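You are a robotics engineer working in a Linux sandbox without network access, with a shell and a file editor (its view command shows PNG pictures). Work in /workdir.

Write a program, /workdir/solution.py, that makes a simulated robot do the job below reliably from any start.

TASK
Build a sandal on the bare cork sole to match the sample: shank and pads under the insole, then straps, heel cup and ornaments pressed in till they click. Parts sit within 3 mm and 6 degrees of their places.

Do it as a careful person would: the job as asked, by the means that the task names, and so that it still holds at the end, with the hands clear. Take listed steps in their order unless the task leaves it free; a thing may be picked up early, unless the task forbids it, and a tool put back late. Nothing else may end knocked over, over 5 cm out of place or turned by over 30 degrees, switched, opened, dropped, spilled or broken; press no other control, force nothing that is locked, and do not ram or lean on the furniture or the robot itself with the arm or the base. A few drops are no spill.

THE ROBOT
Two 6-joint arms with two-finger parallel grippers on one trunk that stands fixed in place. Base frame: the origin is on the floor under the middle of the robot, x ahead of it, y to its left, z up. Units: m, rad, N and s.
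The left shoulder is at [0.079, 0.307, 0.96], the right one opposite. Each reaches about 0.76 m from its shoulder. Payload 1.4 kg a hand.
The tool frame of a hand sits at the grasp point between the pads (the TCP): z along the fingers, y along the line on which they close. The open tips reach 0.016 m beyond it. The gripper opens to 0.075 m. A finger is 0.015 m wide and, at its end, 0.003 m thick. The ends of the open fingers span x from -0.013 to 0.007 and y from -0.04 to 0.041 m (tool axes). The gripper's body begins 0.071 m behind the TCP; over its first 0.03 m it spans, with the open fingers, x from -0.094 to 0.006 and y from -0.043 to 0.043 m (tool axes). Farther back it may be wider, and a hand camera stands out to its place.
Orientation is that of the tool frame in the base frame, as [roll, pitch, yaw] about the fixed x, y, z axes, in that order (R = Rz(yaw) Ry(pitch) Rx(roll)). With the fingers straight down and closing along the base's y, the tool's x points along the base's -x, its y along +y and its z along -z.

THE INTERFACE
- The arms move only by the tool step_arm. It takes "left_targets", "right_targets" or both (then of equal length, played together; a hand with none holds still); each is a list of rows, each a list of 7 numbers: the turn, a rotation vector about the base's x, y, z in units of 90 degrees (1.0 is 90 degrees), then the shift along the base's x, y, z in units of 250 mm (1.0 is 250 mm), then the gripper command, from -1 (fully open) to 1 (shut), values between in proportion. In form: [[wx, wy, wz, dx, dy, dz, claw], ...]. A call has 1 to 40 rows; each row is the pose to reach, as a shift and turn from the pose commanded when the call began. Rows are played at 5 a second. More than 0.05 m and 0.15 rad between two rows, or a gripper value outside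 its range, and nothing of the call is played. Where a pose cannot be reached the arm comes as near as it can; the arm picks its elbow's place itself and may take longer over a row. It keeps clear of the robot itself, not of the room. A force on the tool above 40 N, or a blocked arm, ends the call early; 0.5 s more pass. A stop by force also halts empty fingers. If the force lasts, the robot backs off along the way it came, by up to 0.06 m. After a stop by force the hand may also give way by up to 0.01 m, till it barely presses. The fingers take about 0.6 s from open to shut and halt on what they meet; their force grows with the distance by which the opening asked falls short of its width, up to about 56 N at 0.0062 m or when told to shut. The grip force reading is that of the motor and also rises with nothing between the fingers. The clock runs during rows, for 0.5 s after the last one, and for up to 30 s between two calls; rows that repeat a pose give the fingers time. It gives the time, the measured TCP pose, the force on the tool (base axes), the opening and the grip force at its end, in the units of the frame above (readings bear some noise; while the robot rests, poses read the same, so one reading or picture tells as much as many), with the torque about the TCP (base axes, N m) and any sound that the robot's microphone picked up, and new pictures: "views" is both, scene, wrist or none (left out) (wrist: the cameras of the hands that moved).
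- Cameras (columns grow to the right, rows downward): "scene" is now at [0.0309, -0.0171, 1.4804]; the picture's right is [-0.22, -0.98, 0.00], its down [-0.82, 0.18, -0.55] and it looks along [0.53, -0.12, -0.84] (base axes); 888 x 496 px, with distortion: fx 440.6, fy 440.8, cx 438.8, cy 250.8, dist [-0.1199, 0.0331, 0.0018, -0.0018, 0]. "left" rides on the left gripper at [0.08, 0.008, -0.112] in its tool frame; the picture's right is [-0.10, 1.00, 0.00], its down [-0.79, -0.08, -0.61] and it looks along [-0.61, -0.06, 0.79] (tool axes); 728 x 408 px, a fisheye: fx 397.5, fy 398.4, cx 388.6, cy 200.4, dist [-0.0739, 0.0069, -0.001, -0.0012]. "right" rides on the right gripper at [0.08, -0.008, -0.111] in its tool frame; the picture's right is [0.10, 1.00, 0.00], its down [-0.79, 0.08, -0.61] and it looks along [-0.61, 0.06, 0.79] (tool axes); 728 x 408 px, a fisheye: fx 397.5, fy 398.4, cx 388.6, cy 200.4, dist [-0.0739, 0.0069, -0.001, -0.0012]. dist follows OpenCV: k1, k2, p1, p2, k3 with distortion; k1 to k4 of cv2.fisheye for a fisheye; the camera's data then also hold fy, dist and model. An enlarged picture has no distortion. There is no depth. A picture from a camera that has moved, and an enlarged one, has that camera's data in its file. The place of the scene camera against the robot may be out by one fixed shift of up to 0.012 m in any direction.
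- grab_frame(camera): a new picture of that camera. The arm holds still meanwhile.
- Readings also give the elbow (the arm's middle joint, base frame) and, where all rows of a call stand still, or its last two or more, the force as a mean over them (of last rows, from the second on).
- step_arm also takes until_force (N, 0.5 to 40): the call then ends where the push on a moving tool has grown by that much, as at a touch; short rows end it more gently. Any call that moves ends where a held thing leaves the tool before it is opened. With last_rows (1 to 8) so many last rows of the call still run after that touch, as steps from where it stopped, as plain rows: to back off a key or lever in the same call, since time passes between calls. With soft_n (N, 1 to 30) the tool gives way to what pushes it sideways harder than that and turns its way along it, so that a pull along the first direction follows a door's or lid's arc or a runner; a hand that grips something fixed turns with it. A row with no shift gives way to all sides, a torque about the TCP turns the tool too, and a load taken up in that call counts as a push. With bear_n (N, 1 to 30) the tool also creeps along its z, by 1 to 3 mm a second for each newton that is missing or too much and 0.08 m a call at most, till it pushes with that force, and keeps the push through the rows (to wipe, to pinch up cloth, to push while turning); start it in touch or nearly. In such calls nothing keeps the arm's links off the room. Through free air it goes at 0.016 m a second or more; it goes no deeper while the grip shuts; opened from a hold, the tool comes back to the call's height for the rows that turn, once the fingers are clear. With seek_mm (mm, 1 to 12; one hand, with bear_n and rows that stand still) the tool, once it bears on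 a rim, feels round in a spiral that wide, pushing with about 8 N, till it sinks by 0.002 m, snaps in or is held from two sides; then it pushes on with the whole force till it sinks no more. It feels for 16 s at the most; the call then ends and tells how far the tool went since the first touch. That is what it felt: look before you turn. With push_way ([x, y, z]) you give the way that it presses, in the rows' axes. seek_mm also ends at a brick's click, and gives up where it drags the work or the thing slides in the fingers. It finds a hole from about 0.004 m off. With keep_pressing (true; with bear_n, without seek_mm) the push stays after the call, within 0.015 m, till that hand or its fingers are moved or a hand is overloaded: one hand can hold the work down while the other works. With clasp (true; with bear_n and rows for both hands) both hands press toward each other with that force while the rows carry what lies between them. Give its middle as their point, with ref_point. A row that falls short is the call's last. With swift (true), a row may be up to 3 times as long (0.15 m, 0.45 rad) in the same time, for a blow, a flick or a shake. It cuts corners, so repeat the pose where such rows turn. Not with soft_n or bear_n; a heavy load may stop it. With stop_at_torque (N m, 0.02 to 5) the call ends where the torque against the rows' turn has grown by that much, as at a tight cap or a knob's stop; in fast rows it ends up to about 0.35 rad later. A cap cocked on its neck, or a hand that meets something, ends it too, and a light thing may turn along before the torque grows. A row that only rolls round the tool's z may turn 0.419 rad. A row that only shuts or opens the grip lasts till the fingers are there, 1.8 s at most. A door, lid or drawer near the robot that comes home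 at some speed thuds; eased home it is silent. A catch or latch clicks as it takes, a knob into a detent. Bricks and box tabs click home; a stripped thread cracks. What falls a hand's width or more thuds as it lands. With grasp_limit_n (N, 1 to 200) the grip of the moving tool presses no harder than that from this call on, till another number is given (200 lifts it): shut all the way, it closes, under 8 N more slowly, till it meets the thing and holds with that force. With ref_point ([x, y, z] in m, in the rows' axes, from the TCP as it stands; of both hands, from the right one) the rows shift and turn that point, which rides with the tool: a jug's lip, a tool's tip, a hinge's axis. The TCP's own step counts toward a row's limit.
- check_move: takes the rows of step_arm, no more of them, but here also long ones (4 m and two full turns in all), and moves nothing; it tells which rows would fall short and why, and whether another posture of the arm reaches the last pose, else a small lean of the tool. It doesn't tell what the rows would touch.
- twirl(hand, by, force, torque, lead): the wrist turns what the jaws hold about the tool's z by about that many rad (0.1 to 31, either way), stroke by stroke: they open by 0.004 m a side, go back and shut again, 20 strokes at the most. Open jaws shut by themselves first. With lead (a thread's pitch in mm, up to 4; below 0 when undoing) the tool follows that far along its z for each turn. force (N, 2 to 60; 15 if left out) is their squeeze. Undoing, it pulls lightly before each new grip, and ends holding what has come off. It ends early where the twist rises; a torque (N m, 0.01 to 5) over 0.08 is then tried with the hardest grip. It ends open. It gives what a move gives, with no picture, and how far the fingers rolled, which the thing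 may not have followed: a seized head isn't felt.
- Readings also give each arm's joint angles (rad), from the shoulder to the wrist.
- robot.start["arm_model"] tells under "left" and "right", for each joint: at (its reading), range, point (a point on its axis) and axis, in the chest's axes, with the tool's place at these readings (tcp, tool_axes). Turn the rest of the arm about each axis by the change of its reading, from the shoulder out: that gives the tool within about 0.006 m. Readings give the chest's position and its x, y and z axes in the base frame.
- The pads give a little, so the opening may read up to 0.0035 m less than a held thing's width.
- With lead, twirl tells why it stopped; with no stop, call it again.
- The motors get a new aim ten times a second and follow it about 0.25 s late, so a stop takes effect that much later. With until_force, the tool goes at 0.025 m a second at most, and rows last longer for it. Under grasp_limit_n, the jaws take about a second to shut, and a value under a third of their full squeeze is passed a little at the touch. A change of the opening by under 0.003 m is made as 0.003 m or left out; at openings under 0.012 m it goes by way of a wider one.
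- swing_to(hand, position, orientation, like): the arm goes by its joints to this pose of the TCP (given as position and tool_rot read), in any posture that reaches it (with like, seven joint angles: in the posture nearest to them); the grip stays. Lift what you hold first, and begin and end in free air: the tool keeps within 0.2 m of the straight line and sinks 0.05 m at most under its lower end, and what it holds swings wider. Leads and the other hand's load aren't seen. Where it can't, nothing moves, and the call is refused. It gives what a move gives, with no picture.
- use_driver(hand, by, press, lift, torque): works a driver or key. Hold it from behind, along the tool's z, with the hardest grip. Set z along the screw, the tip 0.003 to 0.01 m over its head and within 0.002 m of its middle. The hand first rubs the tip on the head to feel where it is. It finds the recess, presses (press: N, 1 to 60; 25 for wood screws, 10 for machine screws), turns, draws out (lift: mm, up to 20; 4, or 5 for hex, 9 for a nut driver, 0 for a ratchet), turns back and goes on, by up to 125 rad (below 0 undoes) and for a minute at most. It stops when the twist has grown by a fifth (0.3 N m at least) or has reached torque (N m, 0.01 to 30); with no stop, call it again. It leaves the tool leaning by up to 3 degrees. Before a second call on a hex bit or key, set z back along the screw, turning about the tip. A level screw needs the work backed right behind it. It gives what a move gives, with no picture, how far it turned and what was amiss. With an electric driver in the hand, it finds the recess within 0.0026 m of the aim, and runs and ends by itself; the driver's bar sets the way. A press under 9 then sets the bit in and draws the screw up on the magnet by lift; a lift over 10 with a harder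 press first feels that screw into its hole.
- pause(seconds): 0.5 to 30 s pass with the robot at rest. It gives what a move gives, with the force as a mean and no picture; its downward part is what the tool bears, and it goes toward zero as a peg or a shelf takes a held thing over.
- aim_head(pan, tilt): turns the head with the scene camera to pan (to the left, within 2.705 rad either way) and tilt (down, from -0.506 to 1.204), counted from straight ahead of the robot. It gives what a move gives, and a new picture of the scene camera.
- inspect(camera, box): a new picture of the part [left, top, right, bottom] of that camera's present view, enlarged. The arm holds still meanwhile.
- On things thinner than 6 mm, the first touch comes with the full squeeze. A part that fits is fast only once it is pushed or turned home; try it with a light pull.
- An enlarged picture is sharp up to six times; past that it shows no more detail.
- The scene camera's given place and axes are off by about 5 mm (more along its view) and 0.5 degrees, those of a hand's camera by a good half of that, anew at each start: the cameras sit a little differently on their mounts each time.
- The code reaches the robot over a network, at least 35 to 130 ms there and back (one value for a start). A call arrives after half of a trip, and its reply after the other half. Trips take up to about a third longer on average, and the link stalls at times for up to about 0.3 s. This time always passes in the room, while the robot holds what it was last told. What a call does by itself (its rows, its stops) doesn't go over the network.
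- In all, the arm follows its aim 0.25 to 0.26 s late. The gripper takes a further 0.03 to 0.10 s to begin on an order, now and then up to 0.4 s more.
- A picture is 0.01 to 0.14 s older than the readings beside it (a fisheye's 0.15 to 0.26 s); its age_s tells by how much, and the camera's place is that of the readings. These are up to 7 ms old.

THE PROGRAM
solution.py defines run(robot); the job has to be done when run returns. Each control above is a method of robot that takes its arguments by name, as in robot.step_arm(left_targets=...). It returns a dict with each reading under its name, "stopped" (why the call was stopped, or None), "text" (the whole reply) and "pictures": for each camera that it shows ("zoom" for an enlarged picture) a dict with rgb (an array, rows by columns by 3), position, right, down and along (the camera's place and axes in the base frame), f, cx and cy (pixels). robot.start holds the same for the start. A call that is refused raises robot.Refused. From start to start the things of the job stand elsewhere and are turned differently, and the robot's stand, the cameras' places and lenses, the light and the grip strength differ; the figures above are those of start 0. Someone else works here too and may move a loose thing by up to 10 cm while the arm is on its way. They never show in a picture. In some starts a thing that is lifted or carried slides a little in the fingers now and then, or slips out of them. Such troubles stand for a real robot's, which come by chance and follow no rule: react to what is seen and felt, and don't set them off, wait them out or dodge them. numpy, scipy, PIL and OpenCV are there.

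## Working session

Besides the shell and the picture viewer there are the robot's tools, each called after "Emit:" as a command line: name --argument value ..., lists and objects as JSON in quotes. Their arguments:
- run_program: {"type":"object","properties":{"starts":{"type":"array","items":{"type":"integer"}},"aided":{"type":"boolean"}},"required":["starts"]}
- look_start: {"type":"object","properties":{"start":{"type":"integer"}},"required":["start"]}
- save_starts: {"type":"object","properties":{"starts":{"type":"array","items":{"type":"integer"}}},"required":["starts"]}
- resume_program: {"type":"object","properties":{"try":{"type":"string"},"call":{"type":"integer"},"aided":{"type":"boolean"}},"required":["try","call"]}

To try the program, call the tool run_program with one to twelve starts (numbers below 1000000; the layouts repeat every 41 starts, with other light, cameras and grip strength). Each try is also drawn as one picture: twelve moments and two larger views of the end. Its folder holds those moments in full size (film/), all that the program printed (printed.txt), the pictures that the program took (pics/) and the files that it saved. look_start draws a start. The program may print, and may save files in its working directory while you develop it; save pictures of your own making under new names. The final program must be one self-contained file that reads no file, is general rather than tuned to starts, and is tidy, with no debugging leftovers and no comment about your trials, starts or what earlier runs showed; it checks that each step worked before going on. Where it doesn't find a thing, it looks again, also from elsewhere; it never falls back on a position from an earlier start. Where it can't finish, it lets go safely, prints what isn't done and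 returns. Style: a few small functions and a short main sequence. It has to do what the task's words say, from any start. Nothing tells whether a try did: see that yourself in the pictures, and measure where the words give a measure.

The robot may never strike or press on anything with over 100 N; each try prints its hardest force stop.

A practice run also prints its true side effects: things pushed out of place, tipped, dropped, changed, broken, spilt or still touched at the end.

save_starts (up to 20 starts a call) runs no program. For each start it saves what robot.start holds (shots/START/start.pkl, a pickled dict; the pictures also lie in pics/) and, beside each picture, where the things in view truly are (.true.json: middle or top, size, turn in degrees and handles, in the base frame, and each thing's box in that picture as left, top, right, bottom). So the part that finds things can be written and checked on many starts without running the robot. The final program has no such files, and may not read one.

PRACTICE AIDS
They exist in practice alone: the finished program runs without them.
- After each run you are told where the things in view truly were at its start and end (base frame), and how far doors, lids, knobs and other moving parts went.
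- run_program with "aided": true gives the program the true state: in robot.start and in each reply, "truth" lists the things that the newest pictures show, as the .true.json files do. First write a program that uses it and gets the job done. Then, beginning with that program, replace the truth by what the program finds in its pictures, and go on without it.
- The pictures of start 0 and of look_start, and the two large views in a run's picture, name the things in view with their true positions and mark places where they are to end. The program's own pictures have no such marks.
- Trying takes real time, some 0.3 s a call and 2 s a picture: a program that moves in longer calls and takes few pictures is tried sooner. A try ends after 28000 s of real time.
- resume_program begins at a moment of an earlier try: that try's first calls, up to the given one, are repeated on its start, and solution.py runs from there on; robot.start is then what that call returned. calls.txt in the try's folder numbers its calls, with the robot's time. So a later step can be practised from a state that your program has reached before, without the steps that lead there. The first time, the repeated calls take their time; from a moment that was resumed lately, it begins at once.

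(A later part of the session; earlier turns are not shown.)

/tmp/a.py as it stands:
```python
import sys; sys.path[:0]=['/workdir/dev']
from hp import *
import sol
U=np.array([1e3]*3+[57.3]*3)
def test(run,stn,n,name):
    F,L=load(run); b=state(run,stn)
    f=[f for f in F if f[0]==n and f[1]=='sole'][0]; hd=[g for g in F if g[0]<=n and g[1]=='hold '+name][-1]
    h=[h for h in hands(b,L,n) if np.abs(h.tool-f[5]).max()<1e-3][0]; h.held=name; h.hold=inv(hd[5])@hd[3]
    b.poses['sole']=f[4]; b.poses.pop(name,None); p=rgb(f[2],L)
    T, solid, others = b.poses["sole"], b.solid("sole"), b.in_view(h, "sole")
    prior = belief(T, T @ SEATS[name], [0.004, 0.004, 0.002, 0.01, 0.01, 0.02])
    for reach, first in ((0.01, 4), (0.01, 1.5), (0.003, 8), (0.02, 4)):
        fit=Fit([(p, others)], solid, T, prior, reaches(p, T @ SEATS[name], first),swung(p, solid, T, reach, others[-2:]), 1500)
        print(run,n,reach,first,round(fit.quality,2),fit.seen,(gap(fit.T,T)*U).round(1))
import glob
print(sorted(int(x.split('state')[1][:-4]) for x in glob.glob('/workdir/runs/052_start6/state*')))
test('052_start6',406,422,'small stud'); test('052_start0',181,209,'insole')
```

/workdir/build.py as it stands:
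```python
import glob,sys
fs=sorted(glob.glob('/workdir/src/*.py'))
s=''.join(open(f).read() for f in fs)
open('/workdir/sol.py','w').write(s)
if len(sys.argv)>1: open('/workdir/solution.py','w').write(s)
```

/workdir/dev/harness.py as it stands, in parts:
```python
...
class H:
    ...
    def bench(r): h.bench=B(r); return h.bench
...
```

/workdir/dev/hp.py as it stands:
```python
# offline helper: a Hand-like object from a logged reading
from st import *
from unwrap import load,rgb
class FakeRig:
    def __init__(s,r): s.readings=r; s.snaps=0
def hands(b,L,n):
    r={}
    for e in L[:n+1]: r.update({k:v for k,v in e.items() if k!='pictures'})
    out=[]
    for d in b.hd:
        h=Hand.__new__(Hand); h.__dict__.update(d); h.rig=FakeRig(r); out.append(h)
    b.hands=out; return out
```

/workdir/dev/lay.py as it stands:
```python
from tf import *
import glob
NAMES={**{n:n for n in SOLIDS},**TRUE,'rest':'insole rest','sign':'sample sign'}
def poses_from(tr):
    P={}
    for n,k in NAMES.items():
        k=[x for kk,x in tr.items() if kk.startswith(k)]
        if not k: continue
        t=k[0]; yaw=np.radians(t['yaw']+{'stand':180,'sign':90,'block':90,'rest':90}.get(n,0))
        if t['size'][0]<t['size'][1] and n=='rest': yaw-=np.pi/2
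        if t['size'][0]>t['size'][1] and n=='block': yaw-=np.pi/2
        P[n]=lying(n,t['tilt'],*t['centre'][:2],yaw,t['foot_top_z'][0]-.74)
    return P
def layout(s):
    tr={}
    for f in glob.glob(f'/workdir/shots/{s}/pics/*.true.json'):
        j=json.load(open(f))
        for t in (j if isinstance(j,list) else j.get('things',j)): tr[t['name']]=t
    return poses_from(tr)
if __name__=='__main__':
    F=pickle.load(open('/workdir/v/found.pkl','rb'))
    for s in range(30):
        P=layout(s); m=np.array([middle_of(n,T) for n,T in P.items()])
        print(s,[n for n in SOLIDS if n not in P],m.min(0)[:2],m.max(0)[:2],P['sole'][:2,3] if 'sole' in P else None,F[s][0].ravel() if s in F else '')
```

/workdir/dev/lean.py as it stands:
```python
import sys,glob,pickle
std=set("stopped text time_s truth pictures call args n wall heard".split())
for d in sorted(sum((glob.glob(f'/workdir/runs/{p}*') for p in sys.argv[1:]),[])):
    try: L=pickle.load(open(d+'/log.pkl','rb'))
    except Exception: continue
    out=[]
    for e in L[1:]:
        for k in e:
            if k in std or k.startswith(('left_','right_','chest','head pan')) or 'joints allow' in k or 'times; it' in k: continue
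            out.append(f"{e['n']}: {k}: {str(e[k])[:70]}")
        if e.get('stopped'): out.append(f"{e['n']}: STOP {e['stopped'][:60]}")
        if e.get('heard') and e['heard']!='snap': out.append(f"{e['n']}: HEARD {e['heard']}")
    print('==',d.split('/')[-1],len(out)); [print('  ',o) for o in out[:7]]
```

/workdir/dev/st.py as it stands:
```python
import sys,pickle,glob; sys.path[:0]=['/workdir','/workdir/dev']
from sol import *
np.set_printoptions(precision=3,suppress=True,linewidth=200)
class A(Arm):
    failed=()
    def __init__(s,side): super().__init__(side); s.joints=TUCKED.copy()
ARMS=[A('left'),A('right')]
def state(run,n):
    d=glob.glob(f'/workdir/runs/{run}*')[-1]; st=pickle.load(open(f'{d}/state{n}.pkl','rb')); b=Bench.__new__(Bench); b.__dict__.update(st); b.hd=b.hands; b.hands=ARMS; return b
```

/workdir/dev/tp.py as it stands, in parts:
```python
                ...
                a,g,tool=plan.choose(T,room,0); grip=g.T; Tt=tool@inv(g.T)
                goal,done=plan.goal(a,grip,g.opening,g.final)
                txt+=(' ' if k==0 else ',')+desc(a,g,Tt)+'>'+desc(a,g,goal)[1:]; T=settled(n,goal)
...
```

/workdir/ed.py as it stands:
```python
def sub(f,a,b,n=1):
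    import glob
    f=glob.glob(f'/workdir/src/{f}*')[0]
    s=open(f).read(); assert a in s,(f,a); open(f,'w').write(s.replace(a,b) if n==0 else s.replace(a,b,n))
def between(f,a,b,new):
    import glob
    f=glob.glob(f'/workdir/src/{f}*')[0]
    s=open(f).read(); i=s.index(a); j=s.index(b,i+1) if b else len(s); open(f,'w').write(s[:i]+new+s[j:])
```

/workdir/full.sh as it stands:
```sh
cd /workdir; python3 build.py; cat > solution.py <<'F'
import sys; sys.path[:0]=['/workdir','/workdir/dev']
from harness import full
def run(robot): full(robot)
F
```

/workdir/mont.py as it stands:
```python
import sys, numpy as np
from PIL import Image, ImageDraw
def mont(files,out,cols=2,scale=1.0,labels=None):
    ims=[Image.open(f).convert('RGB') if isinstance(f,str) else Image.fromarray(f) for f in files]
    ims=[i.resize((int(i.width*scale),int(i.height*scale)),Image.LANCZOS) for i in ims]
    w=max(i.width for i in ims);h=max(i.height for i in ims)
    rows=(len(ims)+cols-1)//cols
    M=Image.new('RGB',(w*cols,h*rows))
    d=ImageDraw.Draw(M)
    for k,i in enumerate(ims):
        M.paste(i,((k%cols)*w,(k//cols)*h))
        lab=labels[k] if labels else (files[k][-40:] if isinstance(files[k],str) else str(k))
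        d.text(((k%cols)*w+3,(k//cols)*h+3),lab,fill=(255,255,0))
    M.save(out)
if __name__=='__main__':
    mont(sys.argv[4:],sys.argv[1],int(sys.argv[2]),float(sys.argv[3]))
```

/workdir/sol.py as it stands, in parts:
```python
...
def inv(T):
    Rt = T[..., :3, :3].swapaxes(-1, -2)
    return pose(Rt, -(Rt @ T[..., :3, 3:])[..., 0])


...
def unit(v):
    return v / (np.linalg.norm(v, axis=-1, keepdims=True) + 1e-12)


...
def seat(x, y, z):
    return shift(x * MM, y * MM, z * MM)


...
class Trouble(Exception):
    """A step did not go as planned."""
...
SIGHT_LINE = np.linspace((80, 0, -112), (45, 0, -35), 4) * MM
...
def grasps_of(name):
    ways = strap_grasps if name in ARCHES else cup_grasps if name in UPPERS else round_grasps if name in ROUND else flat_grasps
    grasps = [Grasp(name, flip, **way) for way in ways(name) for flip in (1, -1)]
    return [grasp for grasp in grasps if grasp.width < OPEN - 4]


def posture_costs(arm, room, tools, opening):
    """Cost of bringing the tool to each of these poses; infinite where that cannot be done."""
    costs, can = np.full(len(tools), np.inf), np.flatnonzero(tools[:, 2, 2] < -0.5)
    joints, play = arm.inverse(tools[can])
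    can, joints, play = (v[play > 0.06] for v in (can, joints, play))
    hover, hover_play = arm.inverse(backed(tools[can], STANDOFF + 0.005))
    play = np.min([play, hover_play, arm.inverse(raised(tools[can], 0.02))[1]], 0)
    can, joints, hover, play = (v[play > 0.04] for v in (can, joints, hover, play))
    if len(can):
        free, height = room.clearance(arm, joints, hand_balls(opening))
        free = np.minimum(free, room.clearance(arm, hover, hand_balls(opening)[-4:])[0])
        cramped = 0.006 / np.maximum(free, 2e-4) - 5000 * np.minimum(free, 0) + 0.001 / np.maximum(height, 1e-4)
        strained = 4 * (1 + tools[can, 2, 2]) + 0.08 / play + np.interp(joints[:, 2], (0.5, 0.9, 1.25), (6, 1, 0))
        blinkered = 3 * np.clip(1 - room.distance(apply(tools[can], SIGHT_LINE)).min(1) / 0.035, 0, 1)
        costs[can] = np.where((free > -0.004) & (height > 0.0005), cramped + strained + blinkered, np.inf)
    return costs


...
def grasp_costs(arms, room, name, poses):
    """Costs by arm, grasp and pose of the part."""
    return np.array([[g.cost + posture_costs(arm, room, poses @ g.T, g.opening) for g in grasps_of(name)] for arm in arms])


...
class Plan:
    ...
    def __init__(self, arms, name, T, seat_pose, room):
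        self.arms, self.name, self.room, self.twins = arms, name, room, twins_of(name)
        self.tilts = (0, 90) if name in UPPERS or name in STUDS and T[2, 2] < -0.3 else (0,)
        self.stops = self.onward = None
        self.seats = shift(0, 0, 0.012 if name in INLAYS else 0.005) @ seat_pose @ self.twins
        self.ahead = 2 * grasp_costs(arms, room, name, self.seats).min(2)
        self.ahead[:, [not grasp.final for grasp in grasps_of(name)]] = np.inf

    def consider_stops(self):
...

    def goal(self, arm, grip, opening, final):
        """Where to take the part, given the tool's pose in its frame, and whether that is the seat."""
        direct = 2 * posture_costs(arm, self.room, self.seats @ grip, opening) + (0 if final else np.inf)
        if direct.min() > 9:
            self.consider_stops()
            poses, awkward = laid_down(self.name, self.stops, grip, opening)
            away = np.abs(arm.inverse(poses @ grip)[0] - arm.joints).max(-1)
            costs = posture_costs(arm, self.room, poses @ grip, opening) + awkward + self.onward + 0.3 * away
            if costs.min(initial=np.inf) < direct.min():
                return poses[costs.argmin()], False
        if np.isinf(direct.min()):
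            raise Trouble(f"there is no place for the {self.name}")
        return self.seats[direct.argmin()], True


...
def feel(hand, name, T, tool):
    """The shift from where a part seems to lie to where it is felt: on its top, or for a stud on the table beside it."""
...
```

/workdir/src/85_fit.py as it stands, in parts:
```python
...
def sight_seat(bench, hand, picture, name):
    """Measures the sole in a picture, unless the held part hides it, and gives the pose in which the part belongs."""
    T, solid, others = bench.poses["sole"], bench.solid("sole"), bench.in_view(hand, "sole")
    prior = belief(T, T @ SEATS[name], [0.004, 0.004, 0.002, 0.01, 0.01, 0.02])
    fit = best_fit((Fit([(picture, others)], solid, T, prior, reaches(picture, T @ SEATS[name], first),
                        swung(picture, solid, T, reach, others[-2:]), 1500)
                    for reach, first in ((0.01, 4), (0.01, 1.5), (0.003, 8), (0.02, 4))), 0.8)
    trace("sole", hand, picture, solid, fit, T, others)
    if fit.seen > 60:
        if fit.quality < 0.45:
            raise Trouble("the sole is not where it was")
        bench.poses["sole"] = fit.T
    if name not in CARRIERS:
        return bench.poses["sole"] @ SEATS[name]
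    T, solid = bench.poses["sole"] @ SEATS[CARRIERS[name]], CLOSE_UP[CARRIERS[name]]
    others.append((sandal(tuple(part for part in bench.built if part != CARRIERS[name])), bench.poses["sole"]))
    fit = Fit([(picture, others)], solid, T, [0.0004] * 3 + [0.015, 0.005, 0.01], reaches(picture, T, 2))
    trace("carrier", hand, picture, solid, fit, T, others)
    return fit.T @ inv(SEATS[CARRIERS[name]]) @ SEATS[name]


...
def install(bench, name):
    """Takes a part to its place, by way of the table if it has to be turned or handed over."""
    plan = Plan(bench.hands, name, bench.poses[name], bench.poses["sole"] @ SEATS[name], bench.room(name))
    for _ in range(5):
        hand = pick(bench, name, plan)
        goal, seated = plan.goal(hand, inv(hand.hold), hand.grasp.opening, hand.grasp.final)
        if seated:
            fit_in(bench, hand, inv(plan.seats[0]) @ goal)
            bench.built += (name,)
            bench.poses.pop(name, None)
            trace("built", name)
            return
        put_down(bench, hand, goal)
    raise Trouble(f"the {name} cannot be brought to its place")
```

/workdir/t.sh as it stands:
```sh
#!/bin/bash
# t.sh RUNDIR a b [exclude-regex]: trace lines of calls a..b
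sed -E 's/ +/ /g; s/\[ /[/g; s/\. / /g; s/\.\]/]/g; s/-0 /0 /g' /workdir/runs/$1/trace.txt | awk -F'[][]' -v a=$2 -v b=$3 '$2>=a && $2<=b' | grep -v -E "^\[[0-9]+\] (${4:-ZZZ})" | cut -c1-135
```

```bash
cd /workdir && sed -i "s/,406,422/,405,422/" /tmp/a.py && sed -i "s/h=Hand.__new__(Hand); h.__dict__.update(d);/h=Hand.__new__(Hand); h.__dict__.update(dict(tried=[],failed=[],hold=None),**d);/" dev/hp.py && python3 /tmp/a.py; ./t.sh 052_start0 195 210 | head; python3 mont.py v/m.png 3 0.6 $(ls runs/052_start0/f020[5-9]*sole.jpg | grep -v insole | tail -3)
```

```text
[44, 68, 93, 135, 157, 206, 245, 343, 405, 518, 554, 741]
052_start6 422 0.01 4 0.61 553 [ 1.3 -0.6  2.9 -1.2  0.4 -1.7]
052_start6 422 0.01 1.5 0.61 541 [ 0.6 -0.4  3.5 -1.1  0.4 -1.7]
052_start6 422 0.003 8 0.79 536 [ 2.9 -0.8  2.1 -0.6 -0.3  0.5]
052_start6 422 0.02 4 0.78 535 [ 2.9 -0.8  2.1 -0.6 -0.3  0.5]
052_start0 209 0.01 4 0.0 0 [0. 0. 0. 0. 0. 0.]
052_start0 209 0.01 1.5 0.0 0 [0. 0. 0. 0. 0. 0.]
052_start0 209 0.003 8 0.0 0 [0. 0. 0. 0. 0. 0.]
052_start0 209 0.02 4 0.0 0 [0. 0. 0. 0. 0. 0.]
[196] hold insole r q 0.88 n 731 [0 0.1 0 0 0 0.1]
[196] sole r q 1.00 n 36 [-0.2 -0.4 0.1 0.1 0.1 0 ]
[196] aim [0.2 0.5 -4 0.1 0.3 0.1] miss 1.9 tilt 0.3 TRUE [0 0 8] yaw 0.0 tilt 1
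[198] hold insole r q 0.81 n 730 [0 0 0 0 0 0]
[198] sole r q 0.67 n 39 [-0.4 -0.5 0.8 0.1 0.1 0.2]
[198] aim [-2.5 -0.7 -4.2 0.1 1 0.2] miss 1.5 tilt 0.5 TRUE [3 1 9] yaw 0.0 tilt 1
[200] hold insole r q 0.80 n 732 [0 -0.1 0 0 0 0 ]
[200] sole r q 0.72 n 36 [0 0.3 0 0.1 -0.1 0.1]
[200] aim [-2.1 0.2 -3.9 0.3 0.9 0.1] miss 1.0 tilt 0.4 TRUE [2 0 8] yaw 0.0 tilt 1
[202] hold insole r q 0.87 n 744 [0 -0.1 0 0 -0.1 0 ]
```

View /workdir/v/m.png

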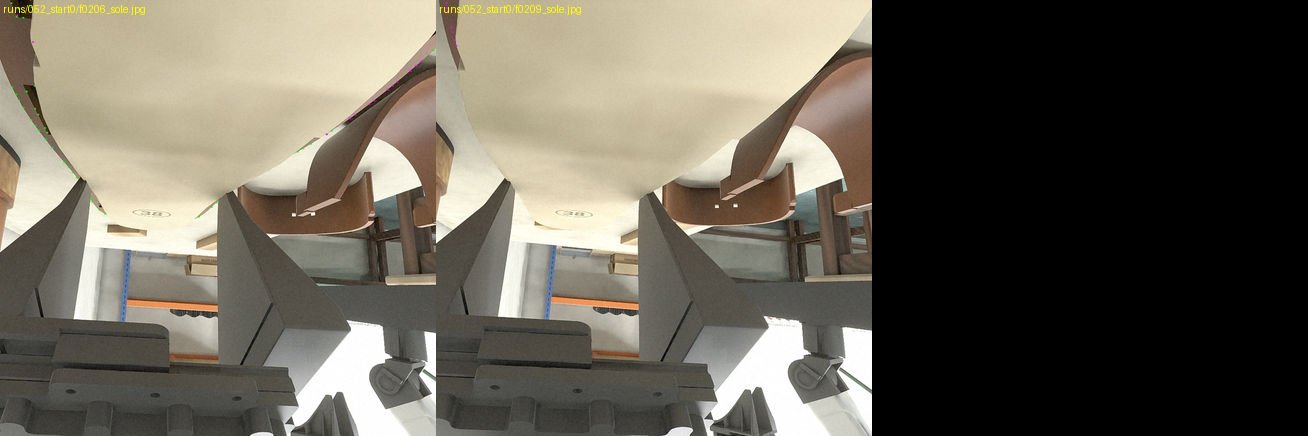

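```bash
cd /workdir && cat > /tmp/e.py <<'E'
import sys; sys.path.insert(0,'/workdir')
from ed import *
sub('85','''    if fit.seen > 60:
        if fit.quality < 0.45:
            raise Trouble("the sole is not where it was")
        bench.poses["sole"] = fit.T
''','''    if fit.quality > 0.45:
        bench.poses["sole"] = fit.T
    elif fit.seen > 60:
        raise Trouble("the sole is not where it was")
''')
sub('85','((0.01, 4), (0.01, 1.5), (0.003, 8), (0.02, 4))), 0.8)','((0.01, 4), (0.003, 8), (0.02, 4))), 0.8)')
sub('60','''def posture_costs(''','''def grazing(name, grasp):
    """Cost of seeing the part and its seat from a low angle; infinite for a grasp that cannot seat it."""
    steepness = unit((grasp.T @ [*SIGHT_LINE[0], 1])[:3] - grasp.T[:3, 3])[2]
    return max(0, 0.6 - steepness) * (30 if name == "insole" else 10) if grasp.final else np.inf


def posture_costs(''')
sub('60','''        self.ahead = 2 * grasp_costs(arms, room, name, self.seats).min(2)
        self.ahead[:, [not grasp.final for grasp in grasps_of(name)]] = np.inf
''','''        self.ahead = 2 * grasp_costs(arms, room, name, self.seats).min(2) + [grazing(name, g) for g in grasps_of(name)]
''')
sub('60','''    def goal(self, arm, grip, opening, final):
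        """Where to take the part, given the tool's pose in its frame, and whether that is the seat."""
        direct = 2 * posture_costs(arm, self.room, self.seats @ grip, opening) + (0 if final else np.inf)
''','''    def goal(self, arm, grasp, grip):
        """Where to take the part, given the tool's true pose in its frame, and whether that is the seat."""
        opening = grasp.opening
        direct = 2 * posture_costs(arm, self.room, self.seats @ grip, opening) + grazing(self.name, grasp)
''')
sub('85','plan.goal(hand, inv(hand.hold), hand.grasp.opening, hand.grasp.final)','plan.goal(hand, hand.grasp, inv(hand.hold))')
E
python3 /tmp/e.py; python3 build.py; sed -i 's/plan.goal(a,grip,g.opening,g.final)/plan.goal(a,g,grip)/' dev/tp.py; (python3 dev/tp.py 0 4 6 9 > /tmp/p1 &  python3 dev/tp.py 1 2 3 27 > /tmp/p2; wait; cat /tmp/p1 /tmp/p2)
./full.sh
```

```text
0 17 s shan l30>30,r30>30 | heel l45>45 | fore l40>40,r20>20 | inso r40>40 | toe  r15>15,r53>39,r20>20 | wide l53>39,r20>20 | inst r3>3,r47>44,r30>30 | heel r45>45,r30>30 | smal r20>20 | buck r50>50 | larg r30>30
4 12 s shan l0>0 | heel l30>30 | fore l10>10 | inso l0>0 | toe  r1>1,l53>39,l20>20 | wide r51>43,l10>10 | inst r30>30,r47>43,l10>10 | heel r45>45,l10>10 | smal l15>15 | buck r40>40 | larg l40>40
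6 12 s shan l0>0 | heel l0>0 | fore l10>10 | inso l0>0 | toe  r53>39,l10>10 | wide l53>38,l10>10 | inst r2>2,l47>43,l10>10 | heel l15>15,l45>45,l0>0 | smal r20>20,l5>5 | buck l10>10 | larg l25>25
9 11 s shan l30>30 | heel l40>40 | fore l30>30 | inso l20>20 | toe  l1>1,r53>39,r20>20 | wide r53>42,r30>30 | inst r1>1,l47>43,l30>30 | heel r45>45,l10>10 | smal r25>25 | buck r40>40 | larg r35>35
1 14 s shan l20>20 | heel l35>35 | fore l30>30 | inso l20>20 | toe  r47>38,r10>10 | wide r0>0,r53>39,r10>10 | inst r43>47,r20>20 | heel r30>57,l10>10 | smal r10>10 | buck r20>20 | larg r20>20
2 13 s shan l20>20 | heel l15>15 | fore l30>30 | inso l20>20 | toe  r53>39,r10>10 | wide r53>39,r20>20 | inst r30>54,r20>20 | heel r45>45,l10>10 | smal r10>10 | buck r20>20 | larg r20>20
3 12 s shan l0>0 | heel l10>10 | fore l50>50,l10>10 | inso l0>0 | toe  l47>38,l10>10 | wide l53>38,l10>10 | inst r51>40,l10>10 | heel r45>45,l0>0 | smal r30>30 | buck r20>20,l10>10 | larg l15>15
27 14 s shan l32>25,l20>20 | heel l25>25 | fore l30>30 | inso l10>10 | toe  l1>1,l53>39,l10>10 | wide r1>1,r53>39,l0>0 | inst r47>43,l10>10 | heel r45>45,l30>30 | smal r25>25,l5>5 | buck r57>51,l10>10 | larg l35>35
```

Emit:
run_program --starts '[0,1,2,4,7,8,9,10]' --aided true

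```text
start 0: the program ran to its end; ended at 1418 s after 709 calls; force stops 0; side effects: none; picture: runs/055_start0/film.png
truly, at the start (base frame, m): cork sole middle [0.569, -0.141, 0.757], turned -180.0 degrees; shoe shank middle [0.586, 0.181, 0.755], turned -157.0 degrees; heel pad middle [0.698, 0.248, 0.744], turned 167.0 degrees; forefoot pad middle [0.513, 0.262, 0.744], turned -31.0 degrees; leather insole middle [0.44, 0.148, 0.756], turned 174.0 degrees; heel cup middle [0.467, -0.15, 0.763], turned 0.0 degrees; toe strap middle [0.549, -0.358, 0.749], turned 146.0 degrees; wide strap middle [0.453, -0.045, 0.757], turned -147.0 degrees; instep strap middle [0.441, -0.559, 0.753], turned 77.0 degrees; small dome stud middle [0.449, -0.228, 0.747], turned 29.0 degrees; sandal buckle middle [0.673, -0.518, 0.762], turned 172.0 degrees; large dome stud middle [0.617, -0.432, 0.747], turned -72.0 degrees; shank block middle [0.586, 0.181, 0.746], turned -67.0 degrees
truly, at the end (base frame, m): cork sole middle [0.565, -0.144, 0.757], turned -179.0 degrees; heel pad middle [0.564, -0.054, 0.766], turned 154.0 degrees; leather insole middle [0.565, -0.144, 0.773], turned -179.0 degrees; heel cup middle [0.564, -0.044, 0.793], turned -179.0 degrees; toe strap middle [0.564, -0.218, 0.782], turned -179.0 degrees; wide strap middle [0.567, -0.173, 0.791], turned 1.0 degrees; instep strap middle [0.566, -0.121, 0.802], turned -179.0 degrees; small dome stud middle [0.547, -0.219, 0.805], turned -84.0 degrees; sandal buckle middle [0.673, -0.518, 0.762], turned 172.0 degrees; large dome stud middle [0.617, -0.432, 0.747], turned -72.0 degrees
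small stud: the small stud is not where it was
small stud: the small stud is not at its place
small stud: the arm is held up
small stud: the arm is held up
small stud: the arm is held up
small stud: no hand can get at the small stud
small stud: the arm is held up
small stud: the robot refused: row 1 steps farther than a row can; nothing moved
small stud: no hand can get at the small stud
small stud: no hand can get at the small stud
Stopped: the small stud could not be fitted. Not fitted: small stud, buckle, large stud.

start 1: the program ran to its end; ended at 545 s after 273 calls; force stops 0; side effects: none; picture: runs/055_start1/film.png
truly, at the start (base frame, m): cork sole middle [0.469, -0.041, 0.757], turned -180.0 degrees; shoe shank middle [0.551, 0.269, 0.755], turned 153.0 degrees; heel pad middle [0.648, 0.252, 0.744], turned 70.0 degrees; forefoot pad middle [0.463, 0.159, 0.744], turned -9.0 degrees; leather insole middle [0.344, 0.203, 0.756], turned 174.0 degrees; heel cup middle [0.467, -0.251, 0.763], turned 175.0 degrees; toe strap middle [0.341, -0.083, 0.749], turned 13.0 degrees; wide strap middle [0.309, -0.253, 0.757], turned -78.0 degrees; instep strap middle [0.621, -0.466, 0.753], turned -133.0 degrees; small dome stud middle [0.367, -0.228, 0.747], turned -10.0 degrees; sandal buckle middle [0.601, -0.367, 0.762], turned 178.0 degrees; large dome stud middle [0.514, -0.439, 0.747], turned -109.0 degrees; insole rest middle [0.344, 0.204, 0.747], turned -96.0 degrees; vacuum flask middle [0.4, -0.82, 1.086], turned 0.0 degrees; ornament stand middle [0.564, -0.366, 0.749], turned -92.0 degrees; shank block middle [0.551, 0.269, 0.746], turned -117.0 degrees
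truly, at the end (base frame, m): cork sole middle [0.469, -0.04, 0.757], turned -180.0 degrees; shoe shank middle [0.471, -0.023, 0.768], turned 1.0 degrees; heel pad middle [0.469, 0.05, 0.766], turned 81.0 degrees; forefoot pad middle [0.469, -0.094, 0.766], turned -179.0 degrees; leather insole middle [0.373, 0.199, 0.753], turned 172.0 degrees; heel cup middle [0.467, -0.251, 0.763], turned 175.0 degrees; toe strap middle [0.341, -0.083, 0.749], turned 13.0 degrees; wide strap middle [0.309, -0.253, 0.757], turned -78.0 degrees; instep strap middle [0.621, -0.466, 0.753], turned -133.0 degrees; small dome stud middle [0.367, -0.228, 0.747], turned -10.0 degrees; sandal buckle middle [0.601, -0.367, 0.762], turned 178.0 degrees; large dome stud middle [0.514, -0.439, 0.747], turned -109.0 degrees; insole rest middle [0.346, 0.203, 0.747], turned -93.0 degrees
insole: it slipped out of the fingers
insole: the insole is not where it was
insole: the insole is not where it was
insole: the insole is not where it was
insole: the insole is not where it was
insole: the insole is not where it was
insole: the insole is not where it was
insole: the insole is not where it was
insole: the insole is not where it was
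insole: the insole is not where it was
Stopped: the insole could not be fitted. Not fitted: insole, toe strap, wide strap, instep strap, heel cup, small stud, buckle, large stud.

start 2: the program ran to its end; ended at 1082 s after 549 calls; force stops 0; side effects: none; picture: runs/055_start2/film.png
truly, at the start (base frame, m): cork sole middle [0.478, -0.024, 0.757], turned 179.0 degrees; shoe shank middle [0.438, 0.174, 0.755], turned -159.0 degrees; heel pad middle [0.45, 0.319, 0.744], turned 146.0 degrees; forefoot pad middle [0.529, 0.254, 0.744], turned 40.0 degrees; leather insole middle [0.325, 0.26, 0.756], turned -180.0 degrees; heel cup middle [0.606, -0.389, 0.763], turned -66.0 degrees; toe strap middle [0.359, -0.134, 0.749], turned -34.0 degrees; wide strap middle [0.354, 0.066, 0.757], turned -39.0 degrees; instep strap middle [0.413, -0.44, 0.753], turned 21.0 degrees; small dome stud middle [0.468, -0.43, 0.747], turned -154.0 degrees; sandal buckle middle [0.52, -0.277, 0.762], turned 153.0 degrees; large dome stud middle [0.315, -0.318, 0.747], turned -25.0 degrees; shank block middle [0.438, 0.174, 0.746], turned -69.0 degrees; insole rest middle [0.325, 0.262, 0.747], turned -90.0 degrees; ornament stand middle [0.486, -0.26, 0.749], turned -117.0 degrees; finished sandal middle [0.617, -0.002, 0.795], turned 179.0 degrees
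truly, at the end (base frame, m): cork sole middle [0.477, -0.025, 0.757], turned 178.0 degrees; shoe shank middle [0.479, -0.008, 0.768], turned 178.0 degrees; heel pad middle [0.48, 0.065, 0.766], turned 57.0 degrees; leather insole middle [0.477, -0.025, 0.773], turned 178.0 degrees; heel cup middle [0.481, 0.075, 0.793], turned 178.0 degrees; toe strap middle [0.472, -0.099, 0.782], turned -1.0 degrees; wide strap middle [0.477, -0.055, 0.791], turned -2.0 degrees; instep strap middle [0.479, -0.003, 0.802], turned 178.0 degrees; small dome stud middle [0.472, -0.099, 0.802], turned -149.0 degrees; sandal buckle middle [0.477, -0.055, 0.818], turned 177.0 degrees; large dome stud middle [0.479, -0.003, 0.842], turned -159.0 degrees; insole rest middle [0.325, 0.262, 0.747], turned -90.0 degrees
toe strap: the toe strap is not where it was

start 4: the program ran to its end; ended at 1362 s after 666 calls; force stops 0; side effects: none; picture: runs/055_start4/film.png
truly, at the start (base frame, m): cork sole middle [0.468, 0.121, 0.757], turned -179.0 degrees; shoe shank middle [0.535, 0.368, 0.755], turned -179.0 degrees; heel pad middle [0.629, 0.344, 0.744], turned 153.0 degrees; forefoot pad middle [0.362, 0.176, 0.744], turned -10.0 degrees; leather insole middle [0.36, 0.393, 0.756], turned 176.0 degrees; heel cup middle [0.5, -0.072, 0.763], turned -67.0 degrees; toe strap middle [0.367, -0.145, 0.749], turned 89.0 degrees; wide strap middle [0.342, 0.011, 0.757], turned 39.0 degrees; instep strap middle [0.647, -0.28, 0.753], turned -4.0 degrees; small dome stud middle [0.418, -0.058, 0.747], turned -82.0 degrees; sandal buckle middle [0.548, -0.251, 0.762], turned -157.0 degrees; large dome stud middle [0.4, -0.24, 0.747], turned 87.0 degrees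; vacuum flask middle [0.4, -0.67, 1.086], turned 0.0 degrees; insole rest middle [0.361, 0.394, 0.747], turned -94.0 degrees; finished sandal middle [0.59, 0.118, 0.795], turned -179.0 degrees; ornament stand middle [0.513, -0.265, 0.749], turned -67.0 degrees
truly, at the end (base frame, m): cork sole middle [0.467, 0.121, 0.757], turned -179.0 degrees; shoe shank middle [0.469, 0.137, 0.768], turned -179.0 degrees; forefoot pad middle [0.468, 0.067, 0.766], turned 1.0 degrees; leather insole middle [0.467, 0.12, 0.773], turned -179.0 degrees; heel cup middle [0.466, 0.22, 0.793], turned -179.0 degrees; toe strap middle [0.466, 0.047, 0.782], turned 1.0 degrees; wide strap middle [0.47, 0.091, 0.791], turned -179.0 degrees; instep strap middle [0.469, 0.143, 0.802], turned 1.0 degrees; small dome stud middle [0.466, 0.047, 0.802], turned -17.0 degrees; sandal buckle middle [0.532, -0.217, 0.746], turned -159.0 degrees; large dome stud middle [0.4, -0.24, 0.747], turned 87.0 degrees; insole rest middle [0.361, 0.394, 0.747], turned -94.0 degrees; vacuum flask middle [0.4, -0.67, 1.086], turned 0.0 degrees; flask cup middle [0.4, -0.67, 1.192], turned 0.0 degrees
buckle: the buckle is not where it was
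buckle: the buckle is not where it was
buckle: the buckle is nowhere to be seen
Stopped: the buckle could not be fitted. Not fitted: buckle, large stud.

start 7: the program ran to its end; ended at 1815 s after 953 calls; force stops 0; side effects: none; picture: runs/055_start7/film.png
truly, at the start (base frame, m): cork sole middle [0.476, 0.107, 0.757], turned -178.0 degrees; shoe shank middle [0.553, 0.379, 0.755], turned -177.0 degrees; heel pad middle [0.627, 0.329, 0.744], turned 88.0 degrees; forefoot pad middle [0.304, 0.172, 0.744], turned 118.0 degrees; leather insole middle [0.352, 0.347, 0.756], turned -180.0 degrees; heel cup middle [0.307, -0.165, 0.763], turned -61.0 degrees; toe strap middle [0.372, 0.03, 0.749], turned 75.0 degrees; wide strap middle [0.587, -0.372, 0.757], turned -69.0 degrees; instep strap middle [0.446, -0.422, 0.753], turned -94.0 degrees; small dome stud middle [0.373, -0.052, 0.747], turned -19.0 degrees; sandal buckle middle [0.526, -0.252, 0.762], turned 170.0 degrees; large dome stud middle [0.431, -0.193, 0.747], turned -151.0 degrees; insole rest middle [0.353, 0.349, 0.747], turned -90.0 degrees; ornament stand middle [0.489, -0.246, 0.749], turned -100.0 degrees; shank block middle [0.553, 0.379, 0.746], turned -87.0 degrees; sample sign middle [0.64, -0.155, 0.765], turned -90.0 degrees
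truly, at the end (base frame, m): cork sole middle [0.476, 0.107, 0.757], turned -178.0 degrees; shoe shank middle [0.476, 0.125, 0.768], turned -178.0 degrees; heel pad middle [0.473, 0.197, 0.766], turned -149.0 degrees; forefoot pad middle [0.304, 0.172, 0.744], turned 118.0 degrees; leather insole middle [0.352, 0.347, 0.756], turned -180.0 degrees; heel cup middle [0.307, -0.165, 0.763], turned -61.0 degrees; toe strap middle [0.372, 0.03, 0.749], turned 75.0 degrees; wide strap middle [0.587, -0.372, 0.757], turned -69.0 degrees; instep strap middle [0.446, -0.422, 0.753], turned -94.0 degrees; small dome stud middle [0.373, -0.052, 0.747], turned -19.0 degrees; sandal buckle middle [0.526, -0.252, 0.762], turned 170.0 degrees; large dome stud middle [0.431, -0.193, 0.747], turned -151.0 degrees; vacuum flask middle [0.4, -0.72, 1.086], turned 0.0 degrees
heel pad: the heel pad does not sit right
heel pad: the heel pad is not held as it should be
heel pad: the heel pad does not sit right
heel pad: the heel pad does not sit right
heel pad: the heel pad does not sit right
heel pad: the arm is held up
heel pad: the heel pad is not at its place
heel pad: the heel pad does not sit right
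heel pad: the heel pad is not held as it should be
heel pad: the heel pad does not sit right
Stopped: the heel pad could not be fitted. Not fitted: heel pad, forefoot pad, insole, toe strap, wide strap, instep strap, heel cup, small stud, buckle, large stud.

start 8: the program ran to its end; ended at 1156 s after 585 calls; force stops 0; side effects: none; picture: runs/055_start8/film.png
truly, at the start (base frame, m): cork sole middle [0.364, -0.126, 0.757], turned 178.0 degrees; shoe shank middle [0.432, 0.22, 0.755], turned -146.0 degrees; heel pad middle [0.26, -0.044, 0.744], turned -38.0 degrees; forefoot pad middle [0.491, 0.126, 0.744], turned 156.0 degrees; leather insole middle [0.246, 0.225, 0.756], turned 173.0 degrees; heel cup middle [0.388, -0.317, 0.763], turned 48.0 degrees; toe strap middle [0.236, -0.181, 0.749], turned 24.0 degrees; wide strap middle [0.258, -0.308, 0.767], turned -161.0 degrees; instep strap middle [0.249, -0.423, 0.753], turned 154.0 degrees; small dome stud middle [0.494, -0.323, 0.747], turned -82.0 degrees; sandal buckle middle [0.508, -0.42, 0.762], turned -151.0 degrees; large dome stud middle [0.37, -0.476, 0.747], turned 27.0 degrees; insole rest middle [0.247, 0.226, 0.747], turned -97.0 degrees; ornament stand middle [0.475, -0.438, 0.749], turned -61.0 degrees; sample sign middle [0.54, -0.305, 0.765], turned -90.0 degrees; shank block middle [0.432, 0.22, 0.746], turned -56.0 degrees
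truly, at the end (base frame, m): cork sole middle [0.364, -0.126, 0.757], turned 178.0 degrees; shoe shank middle [0.367, -0.11, 0.768], turned 178.0 degrees; heel pad middle [0.368, -0.037, 0.766], turned -80.0 degrees; forefoot pad middle [0.362, -0.181, 0.766], turned -2.0 degrees; leather insole middle [0.364, -0.126, 0.773], turned 178.0 degrees; heel cup middle [0.368, -0.027, 0.793], turned 178.0 degrees; toe strap middle [0.359, -0.2, 0.782], turned 178.0 degrees; wide strap middle [0.365, -0.156, 0.791], turned 178.0 degrees; instep strap middle [0.367, -0.104, 0.802], turned 178.0 degrees; small dome stud middle [0.359, -0.2, 0.802], turned 172.0 degrees; sandal buckle middle [0.365, -0.156, 0.818], turned 177.0 degrees; large dome stud middle [0.367, -0.104, 0.842], turned 13.0 degrees; insole rest middle [0.247, 0.226, 0.747], turned -97.0 degrees

start 9: the program ran to its end; ended at 1799 s after 865 calls; force stops 0; side effects: none; picture: runs/055_start9/film.png
truly, at the start (base frame, m): cork sole middle [0.533, 0.033, 0.757], turned -177.0 degrees; shoe shank middle [0.507, 0.289, 0.755], turned 157.0 degrees; heel pad middle [0.678, 0.275, 0.744], turned 119.0 degrees; forefoot pad middle [0.605, 0.254, 0.744], turned -142.0 degrees; leather insole middle [0.409, 0.303, 0.756], turned 175.0 degrees; heel cup middle [0.402, -0.129, 0.763], turned -131.0 degrees; toe strap middle [0.423, 0.111, 0.749], turned 119.0 degrees; wide strap middle [0.569, -0.191, 0.757], turned 9.0 degrees; instep strap middle [0.435, -0.354, 0.753], turned 64.0 degrees; small dome stud middle [0.539, -0.245, 0.747], turned 114.0 degrees; sandal buckle middle [0.643, -0.371, 0.762], turned 141.0 degrees; large dome stud middle [0.49, -0.165, 0.747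], turned 4.0 degrees; insole rest middle [0.41, 0.304, 0.747], turned -95.0 degrees; shank block middle [0.507, 0.289, 0.746], turned -113.0 degrees; finished sandal middle [0.662, 0.008, 0.795], turned -176.0 degrees; sample sign middle [0.69, -0.205, 0.765], turned -90.0 degrees
truly, at the end (base frame, m): cork sole middle [0.528, 0.032, 0.757], turned -179.0 degrees; shoe shank middle [0.529, 0.05, 0.768], turned 1.0 degrees; heel pad middle [0.527, 0.123, 0.766], turned 137.0 degrees; forefoot pad middle [0.529, -0.021, 0.766], turned -178.0 degrees; leather insole middle [0.529, 0.032, 0.773], turned -179.0 degrees; heel cup middle [0.526, 0.132, 0.793], turned -179.0 degrees; toe strap middle [0.528, -0.041, 0.782], turned 2.0 degrees; wide strap middle [0.531, 0.003, 0.791], turned 2.0 degrees; instep strap middle [0.53, 0.055, 0.802], turned -178.0 degrees; small dome stud middle [0.538, -0.248, 0.747], turned 115.0 degrees; sandal buckle middle [0.643, -0.371, 0.762], turned 141.0 degrees; large dome stud middle [0.49, -0.165, 0.747], turned 4.0 degrees; insole rest middle [0.41, 0.304, 0.747], turned -95.0 degrees
instep strap: the hand does not get to the instep strap
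instep strap: the hand does not get to the instep strap
instep strap: the hand does not get to the instep strap
heel cup: the hand does not get to the heel cup
heel cup: the hand does not get to the heel cup
heel cup: the heel cup cannot be lined up
heel cup: the sole is not where it was
heel cup: the hand does not get to the heel cup
heel cup: the heel cup cannot be lined up
heel cup: the heel cup cannot be lined up
heel cup: the hand does not get to the heel cup
heel cup: the hand does not get to the heel cup
small stud: no hand can get at the small stud
small stud: the robot refused: row 1 steps farther than a row can; nothing moved
small stud: the hand does not get to the small stud
small stud: the arm is held up
small stud: the arm is held up
small stud: the arm is held up
small stud: the arm is held up
small stud: the arm is held up
small stud: the arm is held up
small stud: the arm is held up
Stopped: the small stud could not be fitted. Not fitted: small stud, buckle, large stud.

start 10: the program ran to its end; ended at 1461 s after 748 calls; force stops 0; side effects: none; picture: runs/055_start10/film.png
truly, at the start (base frame, m): cork sole middle [0.362, -0.074, 0.757], turned -179.0 degrees; shoe shank middle [0.502, 0.154, 0.755], turned -156.0 degrees; heel pad middle [0.574, 0.153, 0.744], turned 15.0 degrees; forefoot pad middle [0.53, 0.327, 0.744], turned 57.0 degrees; leather insole middle [0.304, 0.241, 0.756], turned 171.0 degrees; heel cup middle [0.356, -0.269, 0.763], turned -13.0 degrees; toe strap middle [0.462, -0.147, 0.749], turned 92.0 degrees; wide strap middle [0.455, -0.574, 0.757], turned 113.0 degrees; instep strap middle [0.299, -0.457, 0.753], turned -107.0 degrees; small dome stud middle [0.283, -0.207, 0.747],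 turned -102.0 degrees; sandal buckle middle [0.497, -0.413, 0.762], turned 148.0 degrees; large dome stud middle [0.302, -0.351, 0.747], turned 3.0 degrees; insole rest middle [0.305, 0.242, 0.747], turned -99.0 degrees; shank block middle [0.502, 0.154, 0.746], turned -66.0 degrees; finished sandal middle [0.567, -0.071, 0.795], turned -179.0 degrees; ornament stand middle [0.466, -0.393, 0.749], turned -122.0 degrees
truly, at the end (base frame, m): cork sole middle [0.362, -0.074, 0.757], turned -179.0 degrees; shoe shank middle [0.363, -0.056, 0.768], turned -179.0 degrees; heel pad middle [0.36, 0.016, 0.766], turned -167.0 degrees; forefoot pad middle [0.53, 0.327, 0.744], turned 57.0 degrees; leather insole middle [0.304, 0.241, 0.756], turned 171.0 degrees; heel cup middle [0.356, -0.269, 0.763], turned -13.0 degrees; toe strap middle [0.462, -0.147, 0.749], turned 92.0 degrees; wide strap middle [0.455, -0.574, 0.757], turned 113.0 degrees; instep strap middle [0.299, -0.457, 0.753], turned -107.0 degrees; small dome stud middle [0.283, -0.207, 0.747], turned -102.0 degrees; sandal buckle middle [0.497, -0.413, 0.762], turned 148.0 degrees; large dome stud middle [0.302, -0.351, 0.747], turned 3.0 degrees
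heel pad: the heel pad does not sit right
heel pad: the heel pad does not sit right
heel pad: the heel pad does not sit right
heel pad: the hand does not get to the heel pad
heel pad: the heel pad is not held as it should be
heel pad: the heel pad does not sit right
heel pad: the heel pad cannot be lined up
heel pad: the hand does not get to the heel pad
heel pad: the heel pad does not sit right
heel pad: the hand does not get to the heel pad
Stopped: the heel pad could not be fitted. Not fitted: heel pad, forefoot pad, insole, toe strap, wide strap, instep strap, heel cup, small stud, buckle, large stud.
```

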